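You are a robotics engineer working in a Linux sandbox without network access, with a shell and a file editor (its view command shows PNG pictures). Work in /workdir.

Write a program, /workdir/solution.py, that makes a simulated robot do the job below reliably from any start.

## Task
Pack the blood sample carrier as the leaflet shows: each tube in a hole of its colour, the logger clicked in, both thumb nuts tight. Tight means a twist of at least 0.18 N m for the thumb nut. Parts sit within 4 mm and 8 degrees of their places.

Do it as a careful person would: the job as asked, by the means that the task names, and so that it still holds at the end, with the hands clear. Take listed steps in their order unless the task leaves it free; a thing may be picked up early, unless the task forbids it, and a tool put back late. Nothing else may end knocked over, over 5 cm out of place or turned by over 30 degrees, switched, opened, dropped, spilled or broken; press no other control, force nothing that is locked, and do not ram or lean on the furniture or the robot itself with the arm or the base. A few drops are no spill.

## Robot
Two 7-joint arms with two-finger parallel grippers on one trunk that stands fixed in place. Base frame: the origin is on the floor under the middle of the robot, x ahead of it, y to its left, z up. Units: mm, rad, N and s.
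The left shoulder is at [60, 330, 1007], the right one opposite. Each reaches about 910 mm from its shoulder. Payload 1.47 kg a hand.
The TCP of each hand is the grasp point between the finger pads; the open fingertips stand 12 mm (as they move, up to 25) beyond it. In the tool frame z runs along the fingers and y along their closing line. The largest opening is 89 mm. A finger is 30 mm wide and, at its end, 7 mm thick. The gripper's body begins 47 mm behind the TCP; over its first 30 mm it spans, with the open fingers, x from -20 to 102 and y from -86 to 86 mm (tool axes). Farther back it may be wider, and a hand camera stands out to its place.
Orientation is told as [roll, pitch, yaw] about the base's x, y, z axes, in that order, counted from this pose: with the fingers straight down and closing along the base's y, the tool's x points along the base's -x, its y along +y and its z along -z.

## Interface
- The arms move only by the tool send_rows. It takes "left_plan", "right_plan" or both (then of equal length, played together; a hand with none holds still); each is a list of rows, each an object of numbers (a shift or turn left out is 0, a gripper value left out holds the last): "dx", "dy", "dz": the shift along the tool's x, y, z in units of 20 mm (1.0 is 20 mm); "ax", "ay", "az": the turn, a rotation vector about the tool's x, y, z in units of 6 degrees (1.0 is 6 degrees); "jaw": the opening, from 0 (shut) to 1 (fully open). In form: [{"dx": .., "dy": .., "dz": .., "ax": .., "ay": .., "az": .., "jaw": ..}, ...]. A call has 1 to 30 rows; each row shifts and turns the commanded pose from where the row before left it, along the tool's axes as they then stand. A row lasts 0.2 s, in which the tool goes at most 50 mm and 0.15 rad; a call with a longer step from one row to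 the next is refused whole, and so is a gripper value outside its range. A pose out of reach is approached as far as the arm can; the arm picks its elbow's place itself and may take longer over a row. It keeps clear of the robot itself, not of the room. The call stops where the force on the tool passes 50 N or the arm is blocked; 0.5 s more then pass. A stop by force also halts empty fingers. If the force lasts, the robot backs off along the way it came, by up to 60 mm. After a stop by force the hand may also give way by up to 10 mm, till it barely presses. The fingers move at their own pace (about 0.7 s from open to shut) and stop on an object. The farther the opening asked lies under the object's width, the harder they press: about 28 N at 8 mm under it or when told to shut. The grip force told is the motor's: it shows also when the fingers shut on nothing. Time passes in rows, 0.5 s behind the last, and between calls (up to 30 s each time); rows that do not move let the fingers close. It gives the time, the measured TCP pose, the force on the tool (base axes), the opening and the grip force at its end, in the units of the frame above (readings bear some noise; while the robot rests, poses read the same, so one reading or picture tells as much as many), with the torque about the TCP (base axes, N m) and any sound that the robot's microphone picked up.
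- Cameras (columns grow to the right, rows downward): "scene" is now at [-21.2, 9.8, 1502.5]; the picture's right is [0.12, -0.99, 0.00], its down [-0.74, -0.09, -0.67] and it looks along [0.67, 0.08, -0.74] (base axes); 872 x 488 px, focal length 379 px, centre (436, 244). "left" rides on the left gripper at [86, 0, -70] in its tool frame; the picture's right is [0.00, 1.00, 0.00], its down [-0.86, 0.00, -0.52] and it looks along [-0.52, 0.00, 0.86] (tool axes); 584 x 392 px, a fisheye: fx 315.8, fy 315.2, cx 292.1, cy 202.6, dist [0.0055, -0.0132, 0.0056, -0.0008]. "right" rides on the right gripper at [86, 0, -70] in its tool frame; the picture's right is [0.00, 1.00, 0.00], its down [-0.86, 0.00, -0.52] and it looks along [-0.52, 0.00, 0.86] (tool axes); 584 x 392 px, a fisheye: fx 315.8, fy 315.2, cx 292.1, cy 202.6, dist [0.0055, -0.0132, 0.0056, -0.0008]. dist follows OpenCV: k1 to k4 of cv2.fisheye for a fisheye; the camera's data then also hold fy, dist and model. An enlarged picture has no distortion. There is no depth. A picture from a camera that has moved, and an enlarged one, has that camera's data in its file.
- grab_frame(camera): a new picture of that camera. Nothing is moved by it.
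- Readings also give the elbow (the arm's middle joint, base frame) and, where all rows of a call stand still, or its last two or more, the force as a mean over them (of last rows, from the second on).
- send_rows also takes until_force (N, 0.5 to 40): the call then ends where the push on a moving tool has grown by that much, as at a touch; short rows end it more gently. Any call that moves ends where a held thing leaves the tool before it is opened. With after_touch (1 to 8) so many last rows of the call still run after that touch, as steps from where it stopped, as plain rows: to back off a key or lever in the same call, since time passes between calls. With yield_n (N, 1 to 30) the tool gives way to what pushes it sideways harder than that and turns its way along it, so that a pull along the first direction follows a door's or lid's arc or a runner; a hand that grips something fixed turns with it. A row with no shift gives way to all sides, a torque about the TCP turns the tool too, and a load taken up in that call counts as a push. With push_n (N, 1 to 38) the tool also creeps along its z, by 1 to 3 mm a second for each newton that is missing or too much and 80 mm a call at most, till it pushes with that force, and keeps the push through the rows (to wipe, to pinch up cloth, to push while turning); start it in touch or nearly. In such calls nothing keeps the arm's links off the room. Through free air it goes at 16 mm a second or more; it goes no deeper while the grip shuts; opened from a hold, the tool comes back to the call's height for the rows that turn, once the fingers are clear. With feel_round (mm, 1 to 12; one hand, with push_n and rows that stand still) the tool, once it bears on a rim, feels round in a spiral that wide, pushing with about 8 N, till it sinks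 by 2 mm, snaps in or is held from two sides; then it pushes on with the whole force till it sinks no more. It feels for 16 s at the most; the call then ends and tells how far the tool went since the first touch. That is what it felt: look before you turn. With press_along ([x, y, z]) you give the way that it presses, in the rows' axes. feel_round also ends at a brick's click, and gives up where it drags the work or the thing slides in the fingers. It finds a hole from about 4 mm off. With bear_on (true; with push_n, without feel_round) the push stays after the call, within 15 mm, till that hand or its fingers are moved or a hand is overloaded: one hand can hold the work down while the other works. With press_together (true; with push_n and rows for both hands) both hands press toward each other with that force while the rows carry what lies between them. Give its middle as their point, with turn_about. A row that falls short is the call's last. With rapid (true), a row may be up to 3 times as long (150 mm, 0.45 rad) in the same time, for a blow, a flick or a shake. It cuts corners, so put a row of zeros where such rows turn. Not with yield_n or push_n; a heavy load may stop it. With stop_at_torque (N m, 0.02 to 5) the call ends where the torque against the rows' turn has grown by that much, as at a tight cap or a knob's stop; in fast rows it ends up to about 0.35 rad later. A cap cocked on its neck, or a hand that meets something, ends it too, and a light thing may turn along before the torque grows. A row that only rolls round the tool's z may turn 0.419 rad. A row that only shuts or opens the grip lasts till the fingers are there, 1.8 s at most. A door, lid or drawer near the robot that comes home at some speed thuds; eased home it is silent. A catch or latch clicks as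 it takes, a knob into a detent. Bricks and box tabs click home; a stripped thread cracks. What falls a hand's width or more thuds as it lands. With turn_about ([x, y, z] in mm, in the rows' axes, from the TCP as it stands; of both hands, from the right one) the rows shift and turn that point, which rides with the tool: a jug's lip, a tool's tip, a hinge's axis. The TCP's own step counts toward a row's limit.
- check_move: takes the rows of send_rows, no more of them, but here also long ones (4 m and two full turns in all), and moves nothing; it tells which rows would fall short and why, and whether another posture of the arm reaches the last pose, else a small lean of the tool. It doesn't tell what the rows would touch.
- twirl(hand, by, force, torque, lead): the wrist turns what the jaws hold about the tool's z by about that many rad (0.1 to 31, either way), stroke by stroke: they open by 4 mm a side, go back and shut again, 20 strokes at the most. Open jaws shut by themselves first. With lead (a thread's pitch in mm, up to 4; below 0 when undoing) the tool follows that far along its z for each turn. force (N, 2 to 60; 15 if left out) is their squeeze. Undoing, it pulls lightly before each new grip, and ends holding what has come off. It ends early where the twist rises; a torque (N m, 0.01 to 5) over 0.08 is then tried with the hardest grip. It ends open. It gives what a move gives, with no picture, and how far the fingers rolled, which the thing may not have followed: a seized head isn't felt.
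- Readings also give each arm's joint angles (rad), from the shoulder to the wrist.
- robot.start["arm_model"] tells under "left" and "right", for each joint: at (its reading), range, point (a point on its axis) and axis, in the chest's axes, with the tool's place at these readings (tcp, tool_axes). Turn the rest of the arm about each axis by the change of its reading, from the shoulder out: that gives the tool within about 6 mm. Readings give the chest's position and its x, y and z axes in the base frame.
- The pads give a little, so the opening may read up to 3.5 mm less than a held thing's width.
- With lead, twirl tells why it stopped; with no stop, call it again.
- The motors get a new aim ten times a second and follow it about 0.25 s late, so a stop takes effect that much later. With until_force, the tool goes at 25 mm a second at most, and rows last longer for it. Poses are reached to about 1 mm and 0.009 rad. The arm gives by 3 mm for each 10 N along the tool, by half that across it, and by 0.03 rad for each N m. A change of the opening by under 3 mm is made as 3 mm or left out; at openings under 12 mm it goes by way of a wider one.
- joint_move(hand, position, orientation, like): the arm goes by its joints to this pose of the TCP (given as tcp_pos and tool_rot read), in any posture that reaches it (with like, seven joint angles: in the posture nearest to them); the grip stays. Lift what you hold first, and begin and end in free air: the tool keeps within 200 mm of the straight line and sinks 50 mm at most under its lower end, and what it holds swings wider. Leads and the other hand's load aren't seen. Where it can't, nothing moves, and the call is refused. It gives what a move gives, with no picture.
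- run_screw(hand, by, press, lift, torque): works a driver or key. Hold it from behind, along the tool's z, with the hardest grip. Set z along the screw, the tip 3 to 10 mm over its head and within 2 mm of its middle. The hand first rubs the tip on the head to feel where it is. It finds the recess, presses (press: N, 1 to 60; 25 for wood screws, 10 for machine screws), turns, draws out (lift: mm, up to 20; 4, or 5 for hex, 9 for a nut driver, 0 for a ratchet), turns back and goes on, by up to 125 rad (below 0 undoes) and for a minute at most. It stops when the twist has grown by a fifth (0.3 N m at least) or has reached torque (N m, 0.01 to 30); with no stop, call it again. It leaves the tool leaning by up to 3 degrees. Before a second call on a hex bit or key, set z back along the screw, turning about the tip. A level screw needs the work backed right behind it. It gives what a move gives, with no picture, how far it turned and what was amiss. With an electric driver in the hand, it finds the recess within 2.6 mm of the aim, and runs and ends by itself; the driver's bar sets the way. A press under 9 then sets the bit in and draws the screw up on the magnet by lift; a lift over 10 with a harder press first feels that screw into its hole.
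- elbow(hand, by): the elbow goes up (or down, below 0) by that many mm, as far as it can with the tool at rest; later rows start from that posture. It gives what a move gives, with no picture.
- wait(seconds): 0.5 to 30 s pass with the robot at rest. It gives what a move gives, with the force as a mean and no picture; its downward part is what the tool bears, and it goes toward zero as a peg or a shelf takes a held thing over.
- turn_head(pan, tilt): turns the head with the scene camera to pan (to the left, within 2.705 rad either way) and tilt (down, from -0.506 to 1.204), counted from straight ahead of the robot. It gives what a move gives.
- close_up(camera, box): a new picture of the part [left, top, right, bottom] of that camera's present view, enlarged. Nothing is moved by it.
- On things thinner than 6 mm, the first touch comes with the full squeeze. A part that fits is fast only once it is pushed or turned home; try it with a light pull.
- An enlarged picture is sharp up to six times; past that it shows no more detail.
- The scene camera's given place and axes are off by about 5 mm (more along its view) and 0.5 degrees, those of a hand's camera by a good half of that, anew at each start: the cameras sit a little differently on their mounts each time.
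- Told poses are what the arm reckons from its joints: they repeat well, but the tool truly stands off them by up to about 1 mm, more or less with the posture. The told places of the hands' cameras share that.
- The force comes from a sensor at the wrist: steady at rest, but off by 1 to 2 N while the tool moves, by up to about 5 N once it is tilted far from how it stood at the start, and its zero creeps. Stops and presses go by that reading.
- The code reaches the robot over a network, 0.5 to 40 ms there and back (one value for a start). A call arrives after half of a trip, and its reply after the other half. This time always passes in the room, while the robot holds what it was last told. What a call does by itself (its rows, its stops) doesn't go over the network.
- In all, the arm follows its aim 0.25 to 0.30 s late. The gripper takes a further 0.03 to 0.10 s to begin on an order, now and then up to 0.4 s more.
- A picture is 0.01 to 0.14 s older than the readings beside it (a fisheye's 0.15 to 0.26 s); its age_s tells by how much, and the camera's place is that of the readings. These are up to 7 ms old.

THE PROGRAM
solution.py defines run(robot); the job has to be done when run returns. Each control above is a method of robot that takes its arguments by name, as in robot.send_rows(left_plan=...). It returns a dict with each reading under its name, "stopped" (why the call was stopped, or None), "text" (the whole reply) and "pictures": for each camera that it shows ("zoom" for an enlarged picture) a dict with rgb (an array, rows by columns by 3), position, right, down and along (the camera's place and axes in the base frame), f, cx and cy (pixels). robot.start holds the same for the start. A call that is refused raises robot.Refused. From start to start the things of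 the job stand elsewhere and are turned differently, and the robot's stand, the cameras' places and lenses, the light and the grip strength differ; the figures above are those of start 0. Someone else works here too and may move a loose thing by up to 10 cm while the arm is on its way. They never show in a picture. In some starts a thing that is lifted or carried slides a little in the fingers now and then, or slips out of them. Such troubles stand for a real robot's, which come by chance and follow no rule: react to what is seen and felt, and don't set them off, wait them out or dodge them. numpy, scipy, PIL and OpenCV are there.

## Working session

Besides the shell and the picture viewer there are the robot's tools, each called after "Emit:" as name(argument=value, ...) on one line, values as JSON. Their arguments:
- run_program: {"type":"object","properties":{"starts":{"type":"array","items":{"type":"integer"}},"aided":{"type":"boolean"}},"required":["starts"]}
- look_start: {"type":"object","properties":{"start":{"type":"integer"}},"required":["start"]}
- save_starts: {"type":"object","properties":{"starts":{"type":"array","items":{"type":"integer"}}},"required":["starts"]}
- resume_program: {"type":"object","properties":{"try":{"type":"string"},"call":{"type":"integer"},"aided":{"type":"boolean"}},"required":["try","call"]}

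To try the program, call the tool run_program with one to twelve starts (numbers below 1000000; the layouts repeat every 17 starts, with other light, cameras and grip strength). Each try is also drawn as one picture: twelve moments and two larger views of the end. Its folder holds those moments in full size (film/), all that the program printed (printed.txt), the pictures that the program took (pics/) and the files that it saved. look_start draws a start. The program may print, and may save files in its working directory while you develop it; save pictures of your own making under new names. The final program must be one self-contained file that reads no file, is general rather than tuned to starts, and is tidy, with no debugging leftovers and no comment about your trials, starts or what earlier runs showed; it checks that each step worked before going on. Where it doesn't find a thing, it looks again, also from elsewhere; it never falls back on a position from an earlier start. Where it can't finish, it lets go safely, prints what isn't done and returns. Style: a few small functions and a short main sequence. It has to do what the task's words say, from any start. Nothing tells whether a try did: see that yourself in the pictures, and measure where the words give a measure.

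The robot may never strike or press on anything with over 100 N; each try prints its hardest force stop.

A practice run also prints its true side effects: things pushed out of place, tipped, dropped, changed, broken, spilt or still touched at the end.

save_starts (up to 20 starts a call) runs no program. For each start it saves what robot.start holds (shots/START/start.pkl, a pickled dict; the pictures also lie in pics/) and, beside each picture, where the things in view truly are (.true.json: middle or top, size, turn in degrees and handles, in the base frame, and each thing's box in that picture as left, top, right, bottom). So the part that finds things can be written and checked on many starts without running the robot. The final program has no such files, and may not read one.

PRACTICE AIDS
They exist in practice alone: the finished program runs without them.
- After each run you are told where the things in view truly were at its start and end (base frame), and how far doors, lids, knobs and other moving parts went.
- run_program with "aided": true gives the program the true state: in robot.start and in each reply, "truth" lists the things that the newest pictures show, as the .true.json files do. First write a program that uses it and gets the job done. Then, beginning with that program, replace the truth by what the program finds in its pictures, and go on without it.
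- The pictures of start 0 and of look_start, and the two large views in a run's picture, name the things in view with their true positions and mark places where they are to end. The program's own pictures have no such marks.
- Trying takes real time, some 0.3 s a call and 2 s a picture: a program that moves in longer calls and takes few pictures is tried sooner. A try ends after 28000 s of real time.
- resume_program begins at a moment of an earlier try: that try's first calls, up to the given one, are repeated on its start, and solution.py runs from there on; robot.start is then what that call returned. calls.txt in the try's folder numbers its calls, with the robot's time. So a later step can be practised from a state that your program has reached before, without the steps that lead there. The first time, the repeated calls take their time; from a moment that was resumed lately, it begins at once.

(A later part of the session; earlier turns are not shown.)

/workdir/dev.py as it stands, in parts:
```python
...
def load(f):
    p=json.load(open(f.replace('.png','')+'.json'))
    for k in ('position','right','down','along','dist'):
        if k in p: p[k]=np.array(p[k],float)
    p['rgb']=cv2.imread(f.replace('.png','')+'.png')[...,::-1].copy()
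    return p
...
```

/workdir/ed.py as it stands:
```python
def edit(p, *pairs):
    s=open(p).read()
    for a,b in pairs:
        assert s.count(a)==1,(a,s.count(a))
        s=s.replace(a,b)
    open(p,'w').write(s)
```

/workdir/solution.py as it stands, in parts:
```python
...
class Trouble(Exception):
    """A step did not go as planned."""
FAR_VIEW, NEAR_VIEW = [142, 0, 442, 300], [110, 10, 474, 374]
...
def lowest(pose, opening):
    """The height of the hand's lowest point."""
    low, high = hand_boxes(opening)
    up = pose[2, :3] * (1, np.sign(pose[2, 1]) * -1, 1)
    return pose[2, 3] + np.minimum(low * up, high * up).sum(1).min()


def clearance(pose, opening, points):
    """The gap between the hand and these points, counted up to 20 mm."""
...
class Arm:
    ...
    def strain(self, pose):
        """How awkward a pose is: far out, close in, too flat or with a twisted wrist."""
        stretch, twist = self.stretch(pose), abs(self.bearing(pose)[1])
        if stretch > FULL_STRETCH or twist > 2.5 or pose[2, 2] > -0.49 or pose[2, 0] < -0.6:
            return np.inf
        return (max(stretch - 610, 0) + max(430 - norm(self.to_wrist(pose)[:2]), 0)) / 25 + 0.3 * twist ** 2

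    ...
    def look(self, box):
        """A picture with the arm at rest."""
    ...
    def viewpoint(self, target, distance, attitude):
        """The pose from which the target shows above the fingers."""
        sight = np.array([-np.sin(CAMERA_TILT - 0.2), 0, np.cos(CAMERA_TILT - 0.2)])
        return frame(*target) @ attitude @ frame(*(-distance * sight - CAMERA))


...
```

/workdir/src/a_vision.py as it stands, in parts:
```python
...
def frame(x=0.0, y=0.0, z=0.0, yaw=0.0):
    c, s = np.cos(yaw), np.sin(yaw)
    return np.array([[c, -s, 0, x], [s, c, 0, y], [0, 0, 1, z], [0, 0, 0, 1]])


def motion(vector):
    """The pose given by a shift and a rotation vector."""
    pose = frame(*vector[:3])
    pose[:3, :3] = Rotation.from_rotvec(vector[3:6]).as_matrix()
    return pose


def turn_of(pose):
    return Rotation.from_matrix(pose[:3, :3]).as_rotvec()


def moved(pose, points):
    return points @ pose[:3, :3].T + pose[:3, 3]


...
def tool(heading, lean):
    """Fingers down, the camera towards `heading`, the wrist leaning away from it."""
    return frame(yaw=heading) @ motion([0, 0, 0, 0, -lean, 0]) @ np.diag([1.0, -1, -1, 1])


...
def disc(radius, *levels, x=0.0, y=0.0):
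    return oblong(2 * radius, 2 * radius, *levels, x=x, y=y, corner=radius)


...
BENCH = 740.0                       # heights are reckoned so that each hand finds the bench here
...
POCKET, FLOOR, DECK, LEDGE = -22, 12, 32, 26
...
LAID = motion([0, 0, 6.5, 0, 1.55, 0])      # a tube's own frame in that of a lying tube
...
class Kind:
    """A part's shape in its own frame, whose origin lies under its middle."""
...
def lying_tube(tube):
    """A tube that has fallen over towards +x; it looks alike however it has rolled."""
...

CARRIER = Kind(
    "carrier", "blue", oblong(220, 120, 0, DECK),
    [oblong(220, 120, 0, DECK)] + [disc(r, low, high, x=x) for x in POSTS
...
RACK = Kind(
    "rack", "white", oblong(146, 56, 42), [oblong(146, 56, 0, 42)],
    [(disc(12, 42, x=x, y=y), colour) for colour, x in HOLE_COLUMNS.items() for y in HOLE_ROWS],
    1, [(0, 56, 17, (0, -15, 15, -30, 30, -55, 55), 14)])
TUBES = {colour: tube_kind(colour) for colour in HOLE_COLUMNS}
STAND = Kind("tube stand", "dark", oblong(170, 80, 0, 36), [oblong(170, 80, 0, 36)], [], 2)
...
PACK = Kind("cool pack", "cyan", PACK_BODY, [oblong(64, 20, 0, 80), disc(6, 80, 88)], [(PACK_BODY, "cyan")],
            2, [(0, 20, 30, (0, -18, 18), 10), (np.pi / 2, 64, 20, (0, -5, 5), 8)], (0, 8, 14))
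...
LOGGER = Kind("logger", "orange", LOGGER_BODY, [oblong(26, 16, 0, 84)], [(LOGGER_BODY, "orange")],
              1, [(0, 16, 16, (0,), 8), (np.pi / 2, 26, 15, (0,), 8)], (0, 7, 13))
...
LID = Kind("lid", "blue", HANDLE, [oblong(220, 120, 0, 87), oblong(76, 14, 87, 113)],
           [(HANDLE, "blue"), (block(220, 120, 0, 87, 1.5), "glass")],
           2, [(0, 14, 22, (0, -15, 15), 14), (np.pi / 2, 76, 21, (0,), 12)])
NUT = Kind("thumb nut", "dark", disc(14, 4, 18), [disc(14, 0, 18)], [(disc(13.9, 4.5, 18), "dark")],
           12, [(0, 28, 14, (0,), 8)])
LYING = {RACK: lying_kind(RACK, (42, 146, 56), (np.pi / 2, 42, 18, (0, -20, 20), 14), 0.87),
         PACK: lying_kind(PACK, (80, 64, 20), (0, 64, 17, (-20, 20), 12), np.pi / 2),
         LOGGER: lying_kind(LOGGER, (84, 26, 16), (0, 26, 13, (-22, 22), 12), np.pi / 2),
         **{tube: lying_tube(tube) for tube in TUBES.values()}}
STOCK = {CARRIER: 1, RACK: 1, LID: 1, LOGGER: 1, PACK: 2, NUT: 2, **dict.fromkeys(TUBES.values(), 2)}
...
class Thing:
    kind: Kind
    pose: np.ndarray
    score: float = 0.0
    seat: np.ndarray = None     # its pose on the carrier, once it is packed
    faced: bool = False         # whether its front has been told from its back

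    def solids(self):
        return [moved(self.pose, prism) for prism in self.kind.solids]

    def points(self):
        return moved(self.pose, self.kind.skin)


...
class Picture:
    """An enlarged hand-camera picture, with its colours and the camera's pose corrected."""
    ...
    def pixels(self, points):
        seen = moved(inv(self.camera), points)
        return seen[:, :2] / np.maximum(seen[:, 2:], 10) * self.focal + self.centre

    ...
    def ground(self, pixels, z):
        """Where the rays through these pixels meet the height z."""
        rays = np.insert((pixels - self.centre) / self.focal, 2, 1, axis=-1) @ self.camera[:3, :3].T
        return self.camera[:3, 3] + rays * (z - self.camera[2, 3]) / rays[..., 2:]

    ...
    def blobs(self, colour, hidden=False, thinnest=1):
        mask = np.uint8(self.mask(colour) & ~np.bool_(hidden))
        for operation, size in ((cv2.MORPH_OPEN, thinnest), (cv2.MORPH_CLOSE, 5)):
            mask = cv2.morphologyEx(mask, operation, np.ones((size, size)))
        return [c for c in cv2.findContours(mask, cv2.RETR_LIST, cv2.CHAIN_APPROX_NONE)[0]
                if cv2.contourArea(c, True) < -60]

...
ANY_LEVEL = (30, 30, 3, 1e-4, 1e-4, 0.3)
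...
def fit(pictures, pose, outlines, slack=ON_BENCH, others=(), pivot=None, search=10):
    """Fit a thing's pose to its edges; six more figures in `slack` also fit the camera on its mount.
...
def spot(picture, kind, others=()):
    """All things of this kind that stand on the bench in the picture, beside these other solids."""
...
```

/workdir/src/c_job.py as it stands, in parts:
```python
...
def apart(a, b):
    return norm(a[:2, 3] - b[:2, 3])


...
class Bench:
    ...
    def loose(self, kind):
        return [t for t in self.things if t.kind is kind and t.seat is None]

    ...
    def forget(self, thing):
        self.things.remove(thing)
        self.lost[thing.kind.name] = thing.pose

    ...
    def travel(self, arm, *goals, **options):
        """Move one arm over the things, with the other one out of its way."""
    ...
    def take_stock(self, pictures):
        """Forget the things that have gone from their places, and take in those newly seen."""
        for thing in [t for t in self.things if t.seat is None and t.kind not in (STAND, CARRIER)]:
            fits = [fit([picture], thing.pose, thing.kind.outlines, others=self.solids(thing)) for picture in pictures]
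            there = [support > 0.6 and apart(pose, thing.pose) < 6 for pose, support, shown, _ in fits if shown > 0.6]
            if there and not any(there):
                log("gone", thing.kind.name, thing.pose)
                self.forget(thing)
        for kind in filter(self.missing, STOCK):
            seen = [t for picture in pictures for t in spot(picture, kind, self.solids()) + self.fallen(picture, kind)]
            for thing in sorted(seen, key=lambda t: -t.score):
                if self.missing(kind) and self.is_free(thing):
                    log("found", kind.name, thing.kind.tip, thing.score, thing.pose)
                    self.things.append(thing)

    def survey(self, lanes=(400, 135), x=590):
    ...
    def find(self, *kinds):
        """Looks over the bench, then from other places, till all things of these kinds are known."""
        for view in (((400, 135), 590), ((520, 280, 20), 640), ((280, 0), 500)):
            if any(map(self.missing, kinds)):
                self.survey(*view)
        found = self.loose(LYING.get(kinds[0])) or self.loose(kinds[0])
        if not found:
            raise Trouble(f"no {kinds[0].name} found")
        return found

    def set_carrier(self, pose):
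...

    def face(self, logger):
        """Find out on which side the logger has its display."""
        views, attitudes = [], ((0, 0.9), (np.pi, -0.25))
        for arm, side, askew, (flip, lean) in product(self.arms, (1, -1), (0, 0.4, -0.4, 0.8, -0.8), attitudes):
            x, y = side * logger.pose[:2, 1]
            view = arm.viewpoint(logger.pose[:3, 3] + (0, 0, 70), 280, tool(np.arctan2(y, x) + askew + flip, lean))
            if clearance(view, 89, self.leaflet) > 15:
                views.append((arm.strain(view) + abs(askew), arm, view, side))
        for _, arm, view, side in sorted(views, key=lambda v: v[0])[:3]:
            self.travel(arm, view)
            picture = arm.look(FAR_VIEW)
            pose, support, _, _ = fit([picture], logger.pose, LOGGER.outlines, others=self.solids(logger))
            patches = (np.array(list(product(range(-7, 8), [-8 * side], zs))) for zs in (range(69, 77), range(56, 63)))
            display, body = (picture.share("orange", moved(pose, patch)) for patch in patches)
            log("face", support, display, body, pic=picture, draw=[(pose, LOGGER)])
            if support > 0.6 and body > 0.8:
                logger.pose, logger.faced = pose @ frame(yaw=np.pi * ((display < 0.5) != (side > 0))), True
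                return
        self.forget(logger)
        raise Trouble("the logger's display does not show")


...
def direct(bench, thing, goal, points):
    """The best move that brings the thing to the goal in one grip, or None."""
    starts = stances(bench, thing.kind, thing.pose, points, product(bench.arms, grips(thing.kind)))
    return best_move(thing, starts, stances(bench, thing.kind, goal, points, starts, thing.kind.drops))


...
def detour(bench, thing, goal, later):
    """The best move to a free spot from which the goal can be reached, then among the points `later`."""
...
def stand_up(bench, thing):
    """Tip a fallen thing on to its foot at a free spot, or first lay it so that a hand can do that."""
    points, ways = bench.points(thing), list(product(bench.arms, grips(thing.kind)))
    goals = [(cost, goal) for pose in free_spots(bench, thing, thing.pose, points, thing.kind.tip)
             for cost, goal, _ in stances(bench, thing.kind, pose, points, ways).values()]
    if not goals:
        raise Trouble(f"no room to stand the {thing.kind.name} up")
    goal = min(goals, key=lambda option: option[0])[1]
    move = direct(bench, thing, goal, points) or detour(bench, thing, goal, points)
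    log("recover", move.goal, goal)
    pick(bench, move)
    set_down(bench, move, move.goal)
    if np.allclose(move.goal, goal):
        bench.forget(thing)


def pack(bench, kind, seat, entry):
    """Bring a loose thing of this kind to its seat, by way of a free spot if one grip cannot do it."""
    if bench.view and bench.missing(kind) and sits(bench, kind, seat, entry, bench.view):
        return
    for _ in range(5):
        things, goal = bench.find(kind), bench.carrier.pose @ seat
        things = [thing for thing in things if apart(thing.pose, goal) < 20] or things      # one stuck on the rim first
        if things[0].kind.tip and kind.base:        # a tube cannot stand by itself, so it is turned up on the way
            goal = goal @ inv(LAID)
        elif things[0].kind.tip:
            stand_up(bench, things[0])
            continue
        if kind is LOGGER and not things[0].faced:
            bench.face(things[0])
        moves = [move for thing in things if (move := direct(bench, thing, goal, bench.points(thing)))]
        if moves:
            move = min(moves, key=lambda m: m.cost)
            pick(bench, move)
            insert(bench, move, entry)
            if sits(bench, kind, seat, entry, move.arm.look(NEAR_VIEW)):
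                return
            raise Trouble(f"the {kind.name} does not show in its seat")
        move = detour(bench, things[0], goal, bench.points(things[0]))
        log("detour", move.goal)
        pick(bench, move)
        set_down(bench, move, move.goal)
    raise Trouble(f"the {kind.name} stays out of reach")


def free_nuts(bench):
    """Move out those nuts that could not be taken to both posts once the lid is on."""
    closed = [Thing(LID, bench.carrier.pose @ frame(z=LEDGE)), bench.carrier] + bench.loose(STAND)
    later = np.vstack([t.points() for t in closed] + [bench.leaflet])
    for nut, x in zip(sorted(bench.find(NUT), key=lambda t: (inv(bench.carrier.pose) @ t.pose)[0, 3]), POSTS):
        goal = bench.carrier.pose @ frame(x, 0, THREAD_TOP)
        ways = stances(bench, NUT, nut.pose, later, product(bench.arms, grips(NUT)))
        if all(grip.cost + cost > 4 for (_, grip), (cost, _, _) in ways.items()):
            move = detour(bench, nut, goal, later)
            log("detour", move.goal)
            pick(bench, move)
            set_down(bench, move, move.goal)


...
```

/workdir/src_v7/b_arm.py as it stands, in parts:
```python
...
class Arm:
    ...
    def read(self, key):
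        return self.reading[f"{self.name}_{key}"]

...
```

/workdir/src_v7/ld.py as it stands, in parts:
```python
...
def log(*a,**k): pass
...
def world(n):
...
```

View /workdir/m.png

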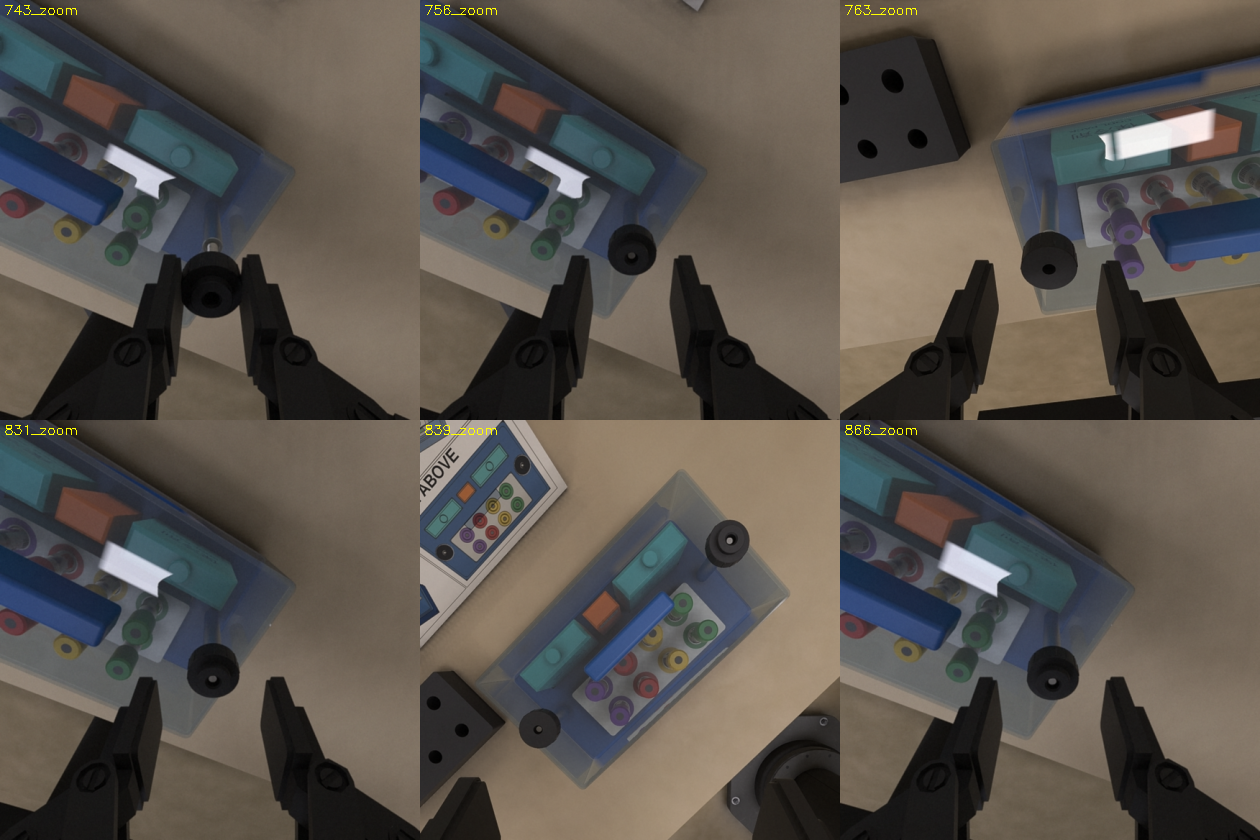

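```bash
cd /workdir && R=runs/068_start201; cat dropt.py; cat src/z_debug.py | cut -c1-200; cut -c1-160 src/y_test.py | grep -v "^STATE\|base64" | head -40; cat src/ld.py; cat $R/pics/732_zoom.json | head -c 600
```

```text
# python3 dropt.py RUN CALL FIRST_STEP N_STEPS 'python code run first'
import sys,base64,os
run,call,first,n=sys.argv[1],int(sys.argv[2]),int(sys.argv[3]),int(sys.argv[4])
blob=base64.b64encode(open(f'runs/{run}/state{call}.pkl','rb').read())
code=''.join('    '+l+'\n' for l in sys.argv[5].split('\n'))
open('src/y_test.py','w').write(f'''
def fumble(bench, kind, turn, height=15, which=0, to=None):
    thing = bench.loose(kind)[which]; pts = bench.points(thing)
    starts = stances(bench, kind, thing.pose, pts, product(bench.arms, grips(kind)))
    move = best_move(thing, starts, starts); pick(bench, move); arm = move.arm
    pose = arm.aim @ move.held
    if to is not None: pose = frame(to[0] - pose[0, 3], to[1] - pose[1, 3]) @ pose; arm.go(pose @ inv(move.held))
    pose = pose @ motion([0, 0, 0, *turn]); pose = raised(pose, BENCH + height - moved(pose, kind.skin)[:, 2].min())
    arm.go(at_height(pose, arm.aim[2, 3]) @ inv(move.held)); arm.go(pose @ inv(move.held), step=10)
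    arm.jaw(move.grip.opening); arm.go(arm.aim @ frame(z=-40), step=5); bench.carrying = None; arm.load = np.zeros((0, 3)); bench.rise(arm)

def topple(bench, kind, side, which=0, angle=None, lift=0):
    thing = bench.loose(kind)[which]; half = dict(rack=28, logger=8).get(kind.name, 10); angle = angle or (1.02 if kind is RACK else 0.5)
    goal = thing.pose @ frame(0, side * half) @ motion([0, 0, 0, -side * angle, 0, 0]) @ frame(0, -side * half)
    pts = bench.points(thing); goal = raised(goal, lift)
    ways = [w for w in product(bench.arms, grips(kind)) if kind is RACK or w[1].width > 22]
    st = dict((w, (0, thing.pose, 0)) for w in ways if w[0].strain(at_height(thing.pose, 876) @ w[1].pose) < 9 and clearance(thing.pose @ w[1].pose, w[1].opening, pts) > 3)
    en = dict((w, (0, goal, 0)) for w in st if w[0].stretch(at_height(goal, 876) @ w[1].pose) < 630 and clearance(goal @ w[1].pose, w[1].opening, pts) > 3 and lowest(goal @ w[1].pose, w[1].width) > 730)
    move = best_move(thing, st, en); log("topple", move.cost); pick(bench, move); set_down(bench, move, goal); bench.things.remove(thing)

def run(robot):
    bench = restore(_Counting(robot), {blob!r}, {call})
{code}
    for step in list(steps())[{first}:][:{n}]:
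        if not attempt(bench, *step): break
    for arm in bench.arms: bench.park(arm)
''')
os.system('sh build.sh test')


# ---- development only
_N = [0]
def _fmt(a):
    if isinstance(a, np.ndarray) and a.shape == (4, 4):
        r = np.degrees(turn_of(a))
        return "<%.1f %.1f %.1f|%.1f %.1f %.1f>" % (*a[:3, 3], *r)
    if isinstance(a, np.ndarray): return "[" + " ".join(("%.3f" if abs(a).max() < .03 else "%.1f") % v for v in a) + "]"
    if isinstance(a, (float, np.floating)): return "%.2f" % a
    return str(a)
_LOG = open("log.txt", "w")
def log(*args, pic=None, draw=()):
    tag = ""
    if pic is not None:
        _N[0] += 1; tag = "#%d" % _N[0]
        im = np.ascontiguousarray(np.clip(pic.rgb[..., ::-1], 0, 255).astype(np.uint8))
        for pose, kind in draw:
            for V, c in kind.outlines:
                cv2.polylines(im, [np.round(pic.hull(moved(pose, V)) * 16).astype(np.int32)], True, (0, 255, 255), 1, cv2.LINE_AA, 4)
        cv2.imwrite("o%03d.jpg" % _N[0], im)
        pickle.dump(dict(camera=pic.camera, focal=pic.focal, centre=pic.centre, draw=[(p, k.name) for p, k in draw], **pic.debug), open("o%03d.pkl" % _N[0], "wb"))
    print(*map(_fmt, args), tag, file=_LOG, flush=True)
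_look = Arm.look
def _look2(self, box):
    p = _look(self, box); p.debug = dict(hand=self.pose(), width=self.read("width"), balance=self.balance, jpg=cv2.imencode(".png", np.clip(p.rgb[..., ::-1], 0, 255).astype(np.uint8))[1]); return p
Arm.look = _look2
_send = Arm.send
_SEEN = set()
def _send2(self, poses, jaw=None, **guards):
    try: return _send(self, poses, jaw, **guards)
    finally:
        o = self.reading
        ex = [l for l in o["text"].split("\n") if l.split(":")[0] not in self.robot.start and not any(k in l for k in ("mean force", "joints allow", "stops so far", "as much as was asked"))]
        if ex: log("   >>", o["t"], ex)
Arm.send = _send2

import pickle, time
class _Counting:
    def __init__(self, robot): self._r, self.calls, self.start, self.Refused = robot, 0, robot.start, robot.Refused
    def __getstate__(self): return {}
    def __getattr__(self, name):
        if name.startswith("_"): raise AttributeError(name)
        def call(**kw):
            self.calls += 1
            return getattr(self._r, name)(**kw)
        return call
_run = run
def run(robot):
    t0 = time.time()
    _run(_Counting(robot))
    log("real", time.time() - t0, "cpu", time.process_time())

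def dump(bench):
    n = bench.arms[0].robot.calls
    pickle.dump(dict(things=[(t.kind.name + '!' * bool(t.kind.tip), t.pose, t.seat, t.faced) for t in bench.things], lost=bench.lost, leaflet=bench.leaflet, extent=bench.extent,
                     arms=[(a.mount, a.offset, a.balance, a.aim, a.sounds) for a in bench.arms]), open("state%d.pkl" % n, "wb"))
    return n
def restore(robot, blob, calls):
    import base64
    d = pickle.loads(base64.b64decode(blob)); bench = Bench(robot); robot.calls = calls
    kinds = {k.name + '!' * bool(k.tip): k for k in [*STOCK, STAND, *LYING.values()]}; bench.lost = d.get('lost', {})
    bench.things = [Thing(kinds[k], p, seat=s, faced=f) for k, p, s, f in d["things"]]
    bench.carrier = [t for t in bench.things if t.kind is CARRIER][0]; bench.leaflet, bench.extent = d["leaflet"], d["extent"]
    for a, v in zip(bench.arms, d["arms"]): a.mount, a.offset, a.balance, a.aim, a.sounds = v; a.keep_off = bench.leaflet
    return bench
_Picture = Picture.__init__
TRUTH = {}
_call = _Counting.__getattr__
def _call2(self, name):
    f = _call(self, name)
    def call(**kw):
        r = f(**kw)
        if r.get("truth"): TRUTH["now"] = r["truth"]
        return r
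    return call
_Counting.__getattr__ = _call2
_measure = measure
def measure(bench, arm, kind, held):
    new = _measure(bench, arm, kind, held)
    if TRUTH:
        t = TRUTH["now"]; t = t if isinstance(t, list) else [x for v in t.values() for x in v]
        mid = lambda h: moved(arm.pose() @ h, np.array([0, 0, kind.height / 2]))
        best = min(t, key=lambda x: norm(np.array(x["centre"]) - mid(new)))
        log("   TRUE", {k: v for k, v in best.items() if k != "box"}, "before", mid(held), "after", mid(new), "offset", arm.offset)
    return new

def fumble(bench, kind, turn, height=15, which=0, to=None):
    thing = bench.loose(kind)[which]; pts = bench.points(thing)
    starts = stances(bench, kind, thing.pose, pts, product(bench.arms, grips(kind)))
    move = best_move(thing, starts, starts); pick(bench, move); arm = move.arm
    pose = arm.aim @ move.held
    if to is not None: pose = frame(to[0] - pose[0, 3], to[1] - pose[1, 3]) @ pose; arm.go(pose @ inv(move.held))
    pose = pose @ motion([0, 0, 0, *turn]); pose = raised(pose, BENCH + height - moved(pose, kind.skin)[:, 2].min())
    arm.go(at_height(pose, arm.aim[2, 3]) @ inv(move.held)); arm.go(pose @ inv(move.held), step=10)
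    arm.jaw(move.grip.opening); arm.go(arm.aim @ frame(z=-40), step=5); bench.carrying = None; arm.load = np.zeros((0, 3)); bench.rise(arm)

def topple(bench, kind, side, which=0, angle=None, lift=0):
    thing = bench.loose(kind)[which]; half = dict(rack=28, logger=8).get(kind.name, 10); angle = angle or (1.02 if kind is RACK else 0.5)
    goal = thing.pose @ frame(0, side * half) @ motion([0, 0, 0, -side * angle, 0, 0]) @ frame(0, -side * half)
    pts = bench.points(thing); goal = raised(goal, lift)
    ways = [w for w in product(bench.arms, grips(kind)) if kind is RACK or w[1].width > 22]
    st = dict((w, (0, thing.pose, 0)) for w in ways if w[0].strain(at_height(thing.pose, 876) @ w[1].pose) < 9 and clearance(thing.pose @ w[1].pose, w[1].openin
    en = dict((w, (0, goal, 0)) for w in st if w[0].stretch(at_height(goal, 876) @ w[1].pose) < 630 and clearance(goal @ w[1].pose, w[1].opening, pts) > 3 and l
    move = best_move(thing, st, en); log("topple", move.cost); pick(bench, move); set_down(bench, move, goal); bench.things.remove(thing)

def run(robot):
    bench = restore(_Counting(robot), b'gASVY+4AAAAAAAB9lCiMBnRoaW5nc5RdlCgojAdjYXJyaWVylIwWbnVtcHkuX2NvcmUubXVsdGlhcnJheZSMDF9yZWNvbnN0cnVjdJSTlIwFbnVtcHmUjAdu
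    topple(bench, LOGGER, 1)
    topple(bench, PACK, 1, which=int(bench.loose(PACK)[1].pose[0,3] < 700))
    fumble(bench, TUBES["green"], (0, 0.7, 0), 12, 0, (570, 300))
    bench.review(); bench.survey()

    for step in list(steps())[9:][:6]:
        if not attempt(bench, *step): break
    for arm in bench.arms: bench.park(arm)
import sys,pickle,glob,json;sys.path[:0]=['.','src']
exec(open('src/a_vision.py').read()+open('src/b_arm.py').read()+open('src/c_job.py').read())
def log(*a,**k): pass
from dbg import sketch
np.set_printoptions(precision=2,suppress=True,linewidth=180)
def getpic(run,n):
    d=pickle.load(open(f'runs/{run}/o{n:03d}.pkl','rb'))
    P=Picture.__new__(Picture)
    P.rgb=cv2.imdecode(d['jpg'],1)[...,::-1].astype(np.float32).copy(); P.hsv=cv2.cvtColor(P.rgb,cv2.COLOR_RGB2HSV)
    P.focal,P.centre,P.camera=d['focal'],d['centre'],d['camera'];P.channels={}
    low, high = hand_boxes(d['width'])
    P.fingers=P.cover([moved(d['hand'], np.array(list(product(*zip(a, b)))) * (1, side, 1)) for a, b in zip(low[:5], high[:5]) for side in (1, -1)])>0
    return P,d
class R: pass
KINDS={'sample carrier':CARRIER,'white tube rack':RACK,'carrier lid':LID,'temperature logger':LOGGER,'cool pack':PACK,'thumb nut':NUT,**{c+' sample tube':k for c,k in TUBES.items()}}
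def world(n):
    from dev import load
    r=R(); r.start=pickle.load(open(f'shots/{n}/start.pkl','rb')); b=Bench(r)
    for t in json.load(open(f'shots/{n}/pics/000_scene.true.json'))['things']:
        k=KINDS[t['name']]; b.things.append(Thing(k,frame(*t['centre'][:2],BENCH+k.base,np.radians(t['yaw'])),faced=True))
    b.carrier=b.things[0]
    d=glob.glob(f'runs/00[89]_start{n}')[0]; ps=[]
    for k,f in enumerate(('008','010','014','016')):
        p=load(f'{d}/pics/{f}_zoom')
        if k%2==0: g=np.array([150,135,112])/np.median(p['rgb'][100:440].reshape(-1,3),0)
        ps.append(Picture(p,g,np.eye(4),np.zeros(3),[]))
    b.pics=ps
    b.leaflet=leaflet_points(ps)
    b.extent=np.vstack([t.solids()[0] for t in b.things])
    tubes = np.array([t.pose[:2, 3] for t in b.things if t.kind.base]); x, y = np.linalg.svd(tubes - tubes.mean(0))[2][0]
    b.things.append(Thing(STAND, frame(*tubes.mean(0), BENCH, np.arctan2(y, x))))
    return b
{"position": [607.0, -222.8, 899.0], "right": [-0.0019, -1.0, -0.0004], "down": [-0.9323, 0.0017, 0.3616], "along": [-0.3616, 0.001, -0.9323], "f": 381.0, "cx": 292.0, "cy": 313.9, "age_s": 0.249}
```

```bash
cd /workdir && R=runs/068_start201; python3 - <<'E'
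import cv2,numpy as np
R='/workdir/runs/068_start201/pics/'
ims=[]
for n in (635,639,682,685,729,732):
    im=cv2.imread(R+f'{n}_zoom.png')
    h,w=im.shape[:2]
    cy={635:.36,682:.36,729:.36}.get(n,.56)
    c=im[int(h*cy)-130:int(h*cy)+130,w//2-130:w//2+130]
    c=np.uint8(255*(c/255.)**0.55)
    c=cv2.resize(c,(400,400)); cv2.putText(c,str(n),(5,20),0,0.7,(0,255,255),2); ims.append(c)
print(h,w)
cv2.imwrite('/workdir/m.png',np.vstack([np.hstack(ims[0::2]),np.hstack(ims[1::2])]))
E
```

```text
584 584
```

View /workdir/m.png

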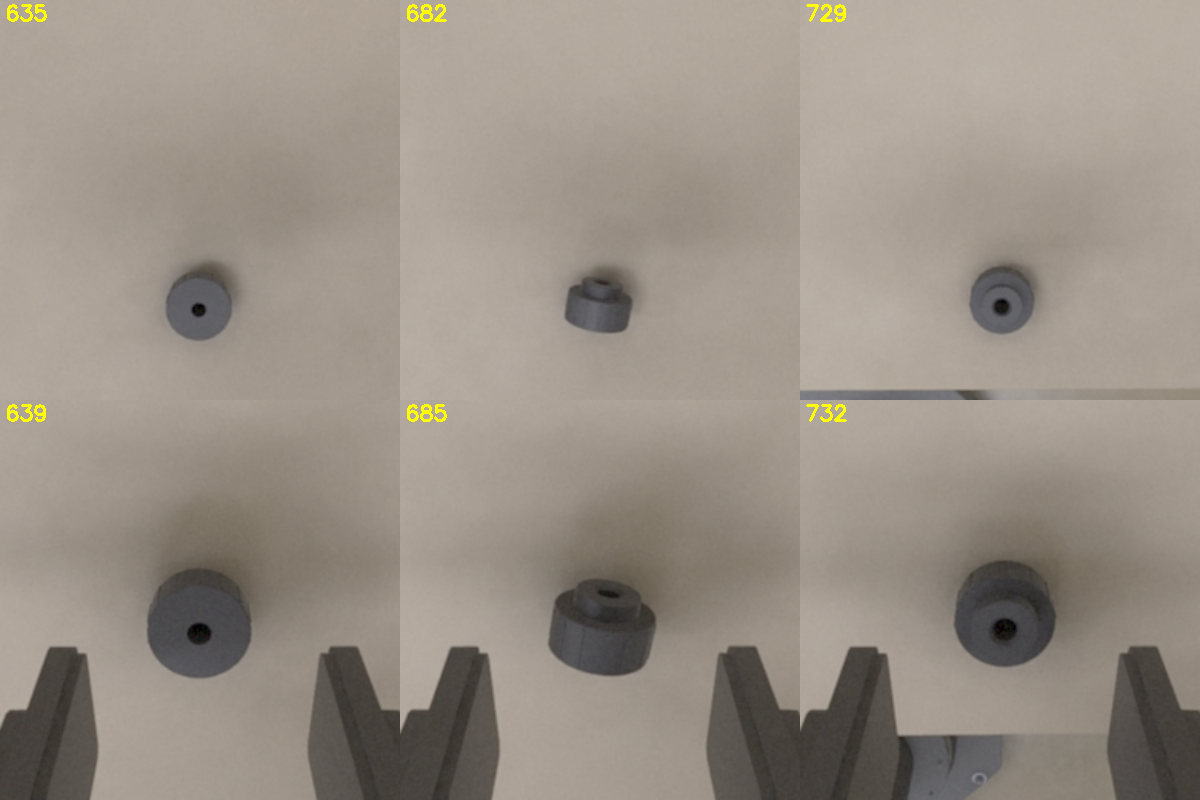

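```bash
cd /workdir && cat dev.py | head -30; cat src/dbg.py; cat > src/t_nut.py <<'E'
exec(open('src/ld.py').read())
from dev import load
def pic(n,run='068_start201'):
    p=load(f'runs/{run}/pics/{n}_zoom'); g=np.array([150,135,112])/np.median(p['rgb'][100:300].reshape(-1,3),0)
    return Picture(p,g,np.eye(4),np.zeros(3),[])
P=pic(685); P2=pic(682)
t=spot(P2,NUT); print([(x.pose[:3,3],x.score) for x in t])
blob=[b for b in P.blobs('dark') if 1500<cv2.contourArea(b)<6000][0]
c=P.ground(blob[:,0].mean(0),754); print(c)
res=[]
for rc in (8,8.5,9,9.5):
  for hc in (4.5,5,6,7):
    side=motion([-9,0,14,0,np.pi/2,0])
    out=[(moved(side,disc(13.9,hc,18)),'dark'),(moved(side,disc(rc,0,hc)),'dark')]
    pose,s,v,_=fit([P],frame(c[0],c[1],BENCH,np.pi-0.15),out,ANY_LEVEL,search=20)
    res.append((s,rc,hc,pose,out)); print(rc,hc,round(s,2),pose[:3,3],np.degrees(turn_of(pose)))
s,rc,hc,pose,out=max(res,key=lambda r:r[0])
im=np.uint8(255*(P.rgb[...,::-1].clip(0,255)/255)**.55); im=cv2.resize(im,None,fx=6,fy=6,interpolation=cv2.INTER_CUBIC)
for V,_ in out:
    for ring in np.split(V,2): cv2.polylines(im,[np.int32((P.pixels(moved(pose,ring))+.5)*6)],True,(0,255,255),1)
u=np.int32(blob[:,0].mean(0)*6); cv2.imwrite('m.png',im[u[1]-300:u[1]+300,u[0]-300:u[0]+300])
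E
python3 src/t_nut.py
```

```text
import numpy as np, cv2, json
from base import *
np.set_printoptions(precision=2, suppress=True, linewidth=200)
def load(f):
    p=json.load(open(f.replace('.png','')+'.json'))
    for k in ('position','right','down','along','dist'):
        if k in p: p[k]=np.array(p[k],float)
    p['rgb']=cv2.imread(f.replace('.png','')+'.png')[...,::-1].copy()
    return p
def ortho(pic,o,u,v,ur,vr,s=4,grid=10,gain=1):
    U,V=np.meshgrid(np.arange(ur[0],ur[1],1/s),np.arange(vr[1],vr[0],-1/s))
    P=np.array(o)+U[...,None]*np.array(u)+V[...,None]*np.array(v)
    uv=(proj(pic,P)-0.5).astype(np.float32)
    im=cv2.remap(np.ascontiguousarray(pic['rgb'][...,::-1]),uv[...,0],uv[...,1],cv2.INTER_CUBIC)
    im=np.clip(255*(im/255.)**(1/gain),0,255).astype(np.uint8)
    ov=im.copy()
    if grid:
        for a in range(int(np.ceil(ur[0]/grid))*grid,int(ur[1]),grid):
            x=int((a-ur[0])*s); cv2.line(ov,(x,0),(x,im.shape[0]),(0,255,0) if a else (0,0,255),1)
        for a in range(int(np.ceil(vr[0]/grid))*grid,int(vr[1]),grid):
            y=int((vr[1]-a)*s); cv2.line(ov,(0,y),(im.shape[1],y),(0,255,0) if a else (0,0,255),1)
        im=cv2.addWeighted(im,.7,ov,.3,0)
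        for a in range(int(np.ceil(ur[0]/grid/2))*grid*2,int(ur[1]),grid*2): cv2.putText(im,str(a),(int((a-ur[0])*s),10),0,.35,(0,255,255))
        for a in range(int(np.ceil(vr[0]/grid/2))*grid*2,int(vr[1]),grid*2): cv2.putText(im,str(a),(0,int((vr[1]-a)*s)),0,.35,(0,255,255))
    return im
import sys;sys.path[:0]=['.','src']
import cv2,numpy as np
def sketch(P,items,s=2,masks=()):
    im=np.clip(P.rgb[...,::-1],0,255).astype(np.uint8).copy()
    im=cv2.resize(im,None,fx=s,fy=s,interpolation=cv2.INTER_CUBIC)
    for c in masks:
        for b in P.blobs(c): cv2.polylines(im,[np.int32((b+.5)*s)],True,(255,0,255),1)
    for pose,outlines in items:
        for V,c in outlines:
            h=P.hull(V@pose[:3,:3].T+pose[:3,3]); cv2.polylines(im,[np.round(((h+.5)*s-.5)*16).astype(np.int32)],True,(0,255,255),1,cv2.LINE_AA,4)
    return im
[(array([ 591.86, -310.31,  740.  ]), np.float64(0.4541872832498506))]
[ 590.27 -308.97  754.  ]
8 4.5 0.64 [ 591.68 -310.55  740.01] [  0.    -0.   171.38]
8 5 0.73 [ 591.51 -310.5   739.74] [  0.    -0.   170.94]
8 6 0.85 [ 592.32 -310.56  741.09] [ -0.     0.   171.56]
8 7 0.62 [ 593.01 -310.6   742.08] [ -0.     0.   172.16]
8.5 4.5 0.7 [ 590.97 -310.49  738.81] [  0.    -0.   171.14]
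8.5 5 0.75 [ 591.07 -310.53  739.09] [  0.    -0.   170.39]
8.5 6 0.82 [ 592.36 -310.53  741.02] [ -0.     0.   171.86]
8.5 7 0.59 [ 591.62 -310.5   739.92] [  0.    -0.   172.36]
9 4.5 0.67 [ 590.38 -310.43  737.89] [  0.     0.   170.59]
9 5 0.77 [ 590.54 -310.48  738.16] [  0.   -0.  171.2]
9 6 0.62 [ 592.53 -310.59  741.3 ] [ -0.     0.   171.35]
9 7 0.53 [ 590.53 -310.42  738.15] [  0.   -0.  170.8]
9.5 4.5 0.7 [ 589.78 -310.36  736.93] [  0.    -0.   171.53]
9.5 5 0.7 [ 590.34 -310.37  737.76] [  0.    -0.   171.93]
9.5 6 0.59 [ 592.56 -310.55  741.36] [ -0.    -0.   171.73]
9.5 7 0.58 [ 590.11 -310.27  737.55] [  0.    -0.   172.12]
```

View /workdir/m.png

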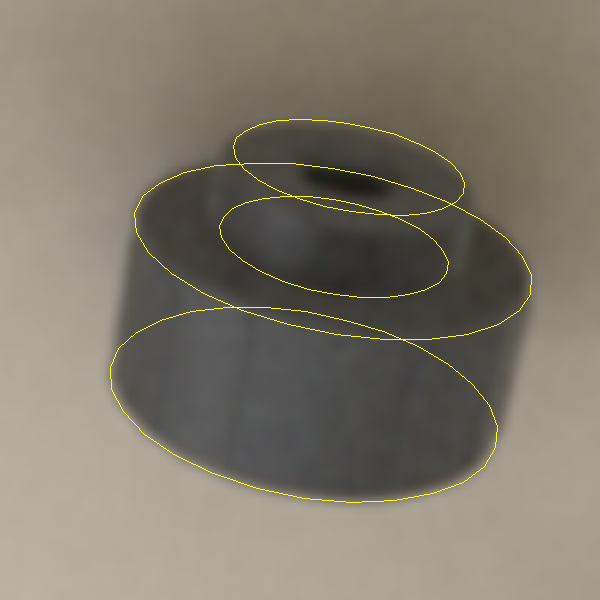

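```bash
cd /workdir && cp solution.py final_068.py && cp -r src src_v8 && python3 - <<'E'
from ed import edit
edit('src/a_vision.py',
("""CARRIER = Kind(
""", '''def turned_nut(x, z, angle):
    """A thumb nut that has turned over towards +x by this angle; a hand tips it back a quarter turn at most."""
    pose, ends = motion([x, 0, z, 0, angle, 0]), [0] * (angle > 1) + [18] * (angle < 2)
    body, collar = moved(pose, disc(13.9, 5.5, 18)), moved(pose, disc(8.8, 0, 5.5))
    outlines = [np.vstack([body, collar])] + [moved(pose, disc(3, end)) for end in ends]
    kind = Kind(NUT.name, NUT.colour, outlines[0], [body, collar], [(outline, NUT.colour) for outline in outlines],
                1, [(0, 28, outlines[0][:, 2].max() - 2.5, (0, -3, 3), 10)], tip=min(angle, np.pi / 2))
    kind.alike = [pose @ turn @ inv(pose) for turn in NUT.alike]
    return kind


CARRIER = Kind(
'''),
("""LYING = {RACK:""", """NUT_ON_FOOT, NUT_TILTED, NUT_ON_SIDE, NUT_ON_HEAD = NUT_WAYS = [
    turned_nut(0, 0, 0), turned_nut(0, 6, 0.75), turned_nut(4.5, 14, np.pi / 2), turned_nut(19, 18, np.pi)]
LYING = {RACK:"""),
("""         **{tube: lying_tube(tube) for tube in TUBES.values()}}""", """         NUT: NUT_ON_SIDE, **{tube: lying_tube(tube) for tube in TUBES.values()}}"""),
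("""# whether its front has been told from its back""", """# whether it is known which way round it is"""),
)
edit('src/c_job.py',
("""                    log("found", kind.name, thing.kind.tip, thing.score, thing.pose)
""", """                    log("found", kind.name, thing.kind.tip, thing.score, thing.pose)
                    thing.faced = kind is NUT and kind.name not in self.lost
"""),
("""        found = self.loose(LYING.get(kinds[0])) or self.loose(kinds[0])
        if not found:
            raise Trouble(f"no {kinds[0].name} found")
        return found
""", """        found = [t for t in self.things if t.kind.name == kinds[0].name and t.seat is None]
        if not found:
            raise Trouble(f"no {kinds[0].name} found")
        return [t for t in found if t.kind.tip] or found
"""),
('''    def face(self, logger):
        """Find out on which side the logger has its display."""
        views, attitudes = [], ((0, 0.9), (np.pi, -0.25))
        for arm, side, askew, (flip, lean) in product(self.arms, (1, -1), (0, 0.4, -0.4, 0.8, -0.8), attitudes):
            x, y = side * logger.pose[:2, 1]
            view = arm.viewpoint(logger.pose[:3, 3] + (0, 0, 70), 280, tool(np.arctan2(y, x) + askew + flip, lean))
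            if clearance(view, 89, self.leaflet) > 15:
                views.append((arm.strain(view) + abs(askew), arm, view, side))
        for _, arm, view, side in sorted(views, key=lambda v: v[0])[:3]:
            self.travel(arm, view)
            picture = arm.look(FAR_VIEW)
''', '''    def side_views(self, pose):
        """Slanting pictures of a thing at this pose, one by one, each with the side of it that shows."""
        views, attitudes = [], ((0, 0.9), (np.pi, -0.25))
        for arm, side, askew, (flip, lean) in product(self.arms, (1, -1), (0, 0.4, -0.4, 0.8, -0.8), attitudes):
            x, y = side * pose[:2, 1]
            view = arm.viewpoint(pose[:3, 3] + (0, 0, 70), 280, tool(np.arctan2(y, x) + askew + flip, lean))
            if clearance(view, 89, self.leaflet) > 15:
                views.append((arm.strain(view) + abs(askew), arm, view, side))
        for _, arm, view, side in sorted(views, key=lambda v: v[0])[:3]:
            self.travel(arm, view)
            yield arm.look(FAR_VIEW), side

    def way_up(self, nut):
        """Find out whether a nut still stands on its foot, or how it has turned over."""
        nut.faced = True
        for picture, _ in self.side_views(nut.pose):
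            seen = [t for kind in NUT_WAYS for t in spot(picture, kind, self.solids(nut))
                    if apart(t.pose, nut.pose) < 45]
            for t in seen: log("way", NUT_WAYS.index(t.kind), t.score, t.pose, pic=picture, draw=[(t.pose, t.kind)])
            if seen:
                best = max(seen, key=lambda t: t.score)
                nut.kind, nut.pose = best.kind if best.kind.tip else NUT, best.pose
                return

    def face(self, logger):
        """Find out on which side the logger has its display."""
        for picture, side in self.side_views(logger.pose):
'''),
('''    move = direct(bench, thing, goal, points) or detour(bench, thing, goal, points)
    log("recover", move.goal, goal)
    pick(bench, move)
    set_down(bench, move, move.goal)
    if np.allclose(move.goal, goal):
        bench.forget(thing)
''', '''    tipping = direct(bench, thing, goal, points)
    move = tipping or detour(bench, thing, goal, points)
    log("recover", move.goal, goal)
    pick(bench, move)
    set_down(bench, move, move.goal)
    if tipping:
        bench.forget(thing)


def ready(bench, kind):
    """The loose things of this kind, after standing up those that have fallen and can stand by themselves."""
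    for _ in range(10):
        things = bench.find(kind)
        if kind is NUT and not all(t.faced for t in things):
            bench.way_up(min(things, key=lambda t: t.faced))
        elif things[0].kind.tip and not kind.base:
            stand_up(bench, things[0])
        else:
            return things
    raise Trouble(f"the {kind.name} does not stay on its foot")
'''),
('''        things, goal = bench.find(kind), bench.carrier.pose @ seat
''', '''        things, goal = ready(bench, kind), bench.carrier.pose @ seat
'''),
('''        if things[0].kind.tip and kind.base:        # a tube cannot stand by itself, so it is turned up on the way
            goal = goal @ inv(LAID)
        elif things[0].kind.tip:
            stand_up(bench, things[0])
            continue
''', '''        if things[0].kind.tip:      # a lying tube is turned up on the way
            goal = goal @ inv(LAID)
'''),
('''zip(sorted(bench.find(NUT), key''', '''zip(sorted(ready(bench, NUT), key'''),
)
edit('src/z_debug.py', ("""[*STOCK, STAND, *LYING.values()]}""", """[*STOCK, STAND, *LYING.values()]}"""))
E
cat > src/t_nut.py <<'E'
exec(open('src/ld.py').read())
from dev import load
import time
def pic(n,run='068_start201'):
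    p=load(f'runs/{run}/pics/{n}_zoom'); g=np.array([150,135,112])/np.median(p['rgb'][100:300].reshape(-1,3),0)
    return Picture(p,g,np.eye(4),np.zeros(3),[])
for n in (635,639,682,685,729,732,667,673,678,715,721,725):
    P=pic(n); t0=time.time()
    print(n,[(k,round(t.score,2)) for k,kind in enumerate(NUT_WAYS) for t in spot(P,kind) if norm(t.pose[:2,3]-(595,-310))<45], round(time.time()-t0,1))
b=world(14); b.things=[t for t in b.things if t.kind not in (PACK,LOGGER,RACK) and not t.kind.base]
lid=[t for t in b.things if t.kind is LID][0]; lid.pose=b.carrier.pose@frame(z=LEDGE)
nut=b.loose(NUT)[1]; print(nut.pose[:3,3])
def pick(bench,move): print('   ',move.arm.name,round(move.cost,1),'lean',np.degrees(np.arccos(-move.grip.pose[2,2])).round(),'low',lowest(move.start@move.grip.pose,28).round(1),lowest(move.goal@move.grip.pose,28).round(1),'goal',move.goal[:3,3],np.degrees(np.arccos(move.goal[2,2])).round(),'nut low',moved(move.goal,move.thing.kind.skin)[:,2].min().round(1))
def set_down(bench,move,pose): move.thing.pose=pose
for kind in NUT_WAYS[1:]:
  for yaw in (0,1.5,3,4.5):
    t=Thing(kind,frame(*nut.pose[:3,3],yaw)); others=[x for x in b.things if x is not nut]; keep=b.things; b.things=others+[t]; print(NUT_WAYS.index(kind),yaw); t0=time.time()
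    for k in range(3):
        if t in b.things:
            try: stand_up(b,t)
            except Trouble as e: print('   ',e); break
    b.things=keep; print('    t',round(time.time()-t0,1))
E
python3 src/t_nut.py
```

```text
635 [(0, np.float64(0.84)), (1, np.float64(0.7)), (2, np.float64(0.44)), (3, np.float64(0.77))] 0.9
639 [(0, np.float64(0.91)), (1, np.float64(0.63)), (2, np.float64(0.47)), (3, np.float64(0.47))] 0.9
682 [(0, np.float64(0.5)), (1, np.float64(0.57)), (2, np.float64(0.72)), (3, np.float64(0.45))] 0.7
685 [(1, np.float64(0.59)), (2, np.float64(0.69))] 0.8
729 [] 0.8
732 [] 1.7
667 [] 0.2
673 [(0, np.float64(0.47)), (1, np.float64(0.55)), (2, np.float64(0.64)), (3, np.float64(0.47))] 0.8
678 [(0, np.float64(0.44)), (1, np.float64(0.57)), (2, np.float64(0.73)), (3, np.float64(0.47))] 0.8
715 [] 1.0
721 [] 0.8
725 [] 1.0
[ 607. -311.  740.]
1 0
    right 1.1 lean 5.0 low 742.5 742.6 goal [ 645.78 -254.22  740.  ] 43.0 nut low 744.4
    t 7.9
1 1.5
    right 1.7 lean 5.0 low 742.5 742.6 goal [ 645.78 -254.22  740.  ] 43.0 nut low 744.4
    t 7.6
1 3
    right 1.7 lean 25.0 low 742.5 743.9 goal [ 640. -260.  740.] 43.0 nut low 744.4
    t 7.6
1 4.5
    right 2.1 lean 5.0 low 742.5 742.6 goal [ 645.78 -254.22  740.  ] 43.0 nut low 744.4
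    t 7.6
2 0
    right 1.6 lean 0.0 low 742.5 742.5 goal [ 600. -260.  740.] 0.0 nut low 740.1
    right 5.6 lean 55.0 low 742.5 742.6 goal [ 560.2 -239.8  740. ] 90.0 nut low 744.5
    t 13.3
2 1.5
    right 5.8 lean 55.0 low 742.5 742.6 goal [ 560.2 -239.8  740. ] 90.0 nut low 744.5
    t 6.1
2 3
    left 7.1 lean 55.0 low 742.5 742.6 goal [ 566.48 -243.42  740.  ] 90.0 nut low 744.5
    t 6.2
2 4.5
    right 5.5 lean 55.0 low 742.5 742.6 goal [ 560.2 -239.8  740. ] 90.0 nut low 744.5
    t 6.3
3 0
    right 5.2 lean 55.0 low 742.5 742.4 goal [ 600. -280.  778.] 90.0 nut low 745.1
    t 6.0
3 1.5
    right 5.1 lean 55.0 low 742.5 742.4 goal [ 600. -280.  778.] 90.0 nut low 745.1
    t 6.0
3 3
    right 5.4 lean 55.0 low 742.5 742.4 goal [ 600. -280.  778.] 90.0 nut low 745.1
    t 5.9
3 4.5
    right 5.1 lean 55.0 low 742.5 742.4 goal [ 600. -280.  778.] 90.0 nut low 745.1
    t 6.0
```

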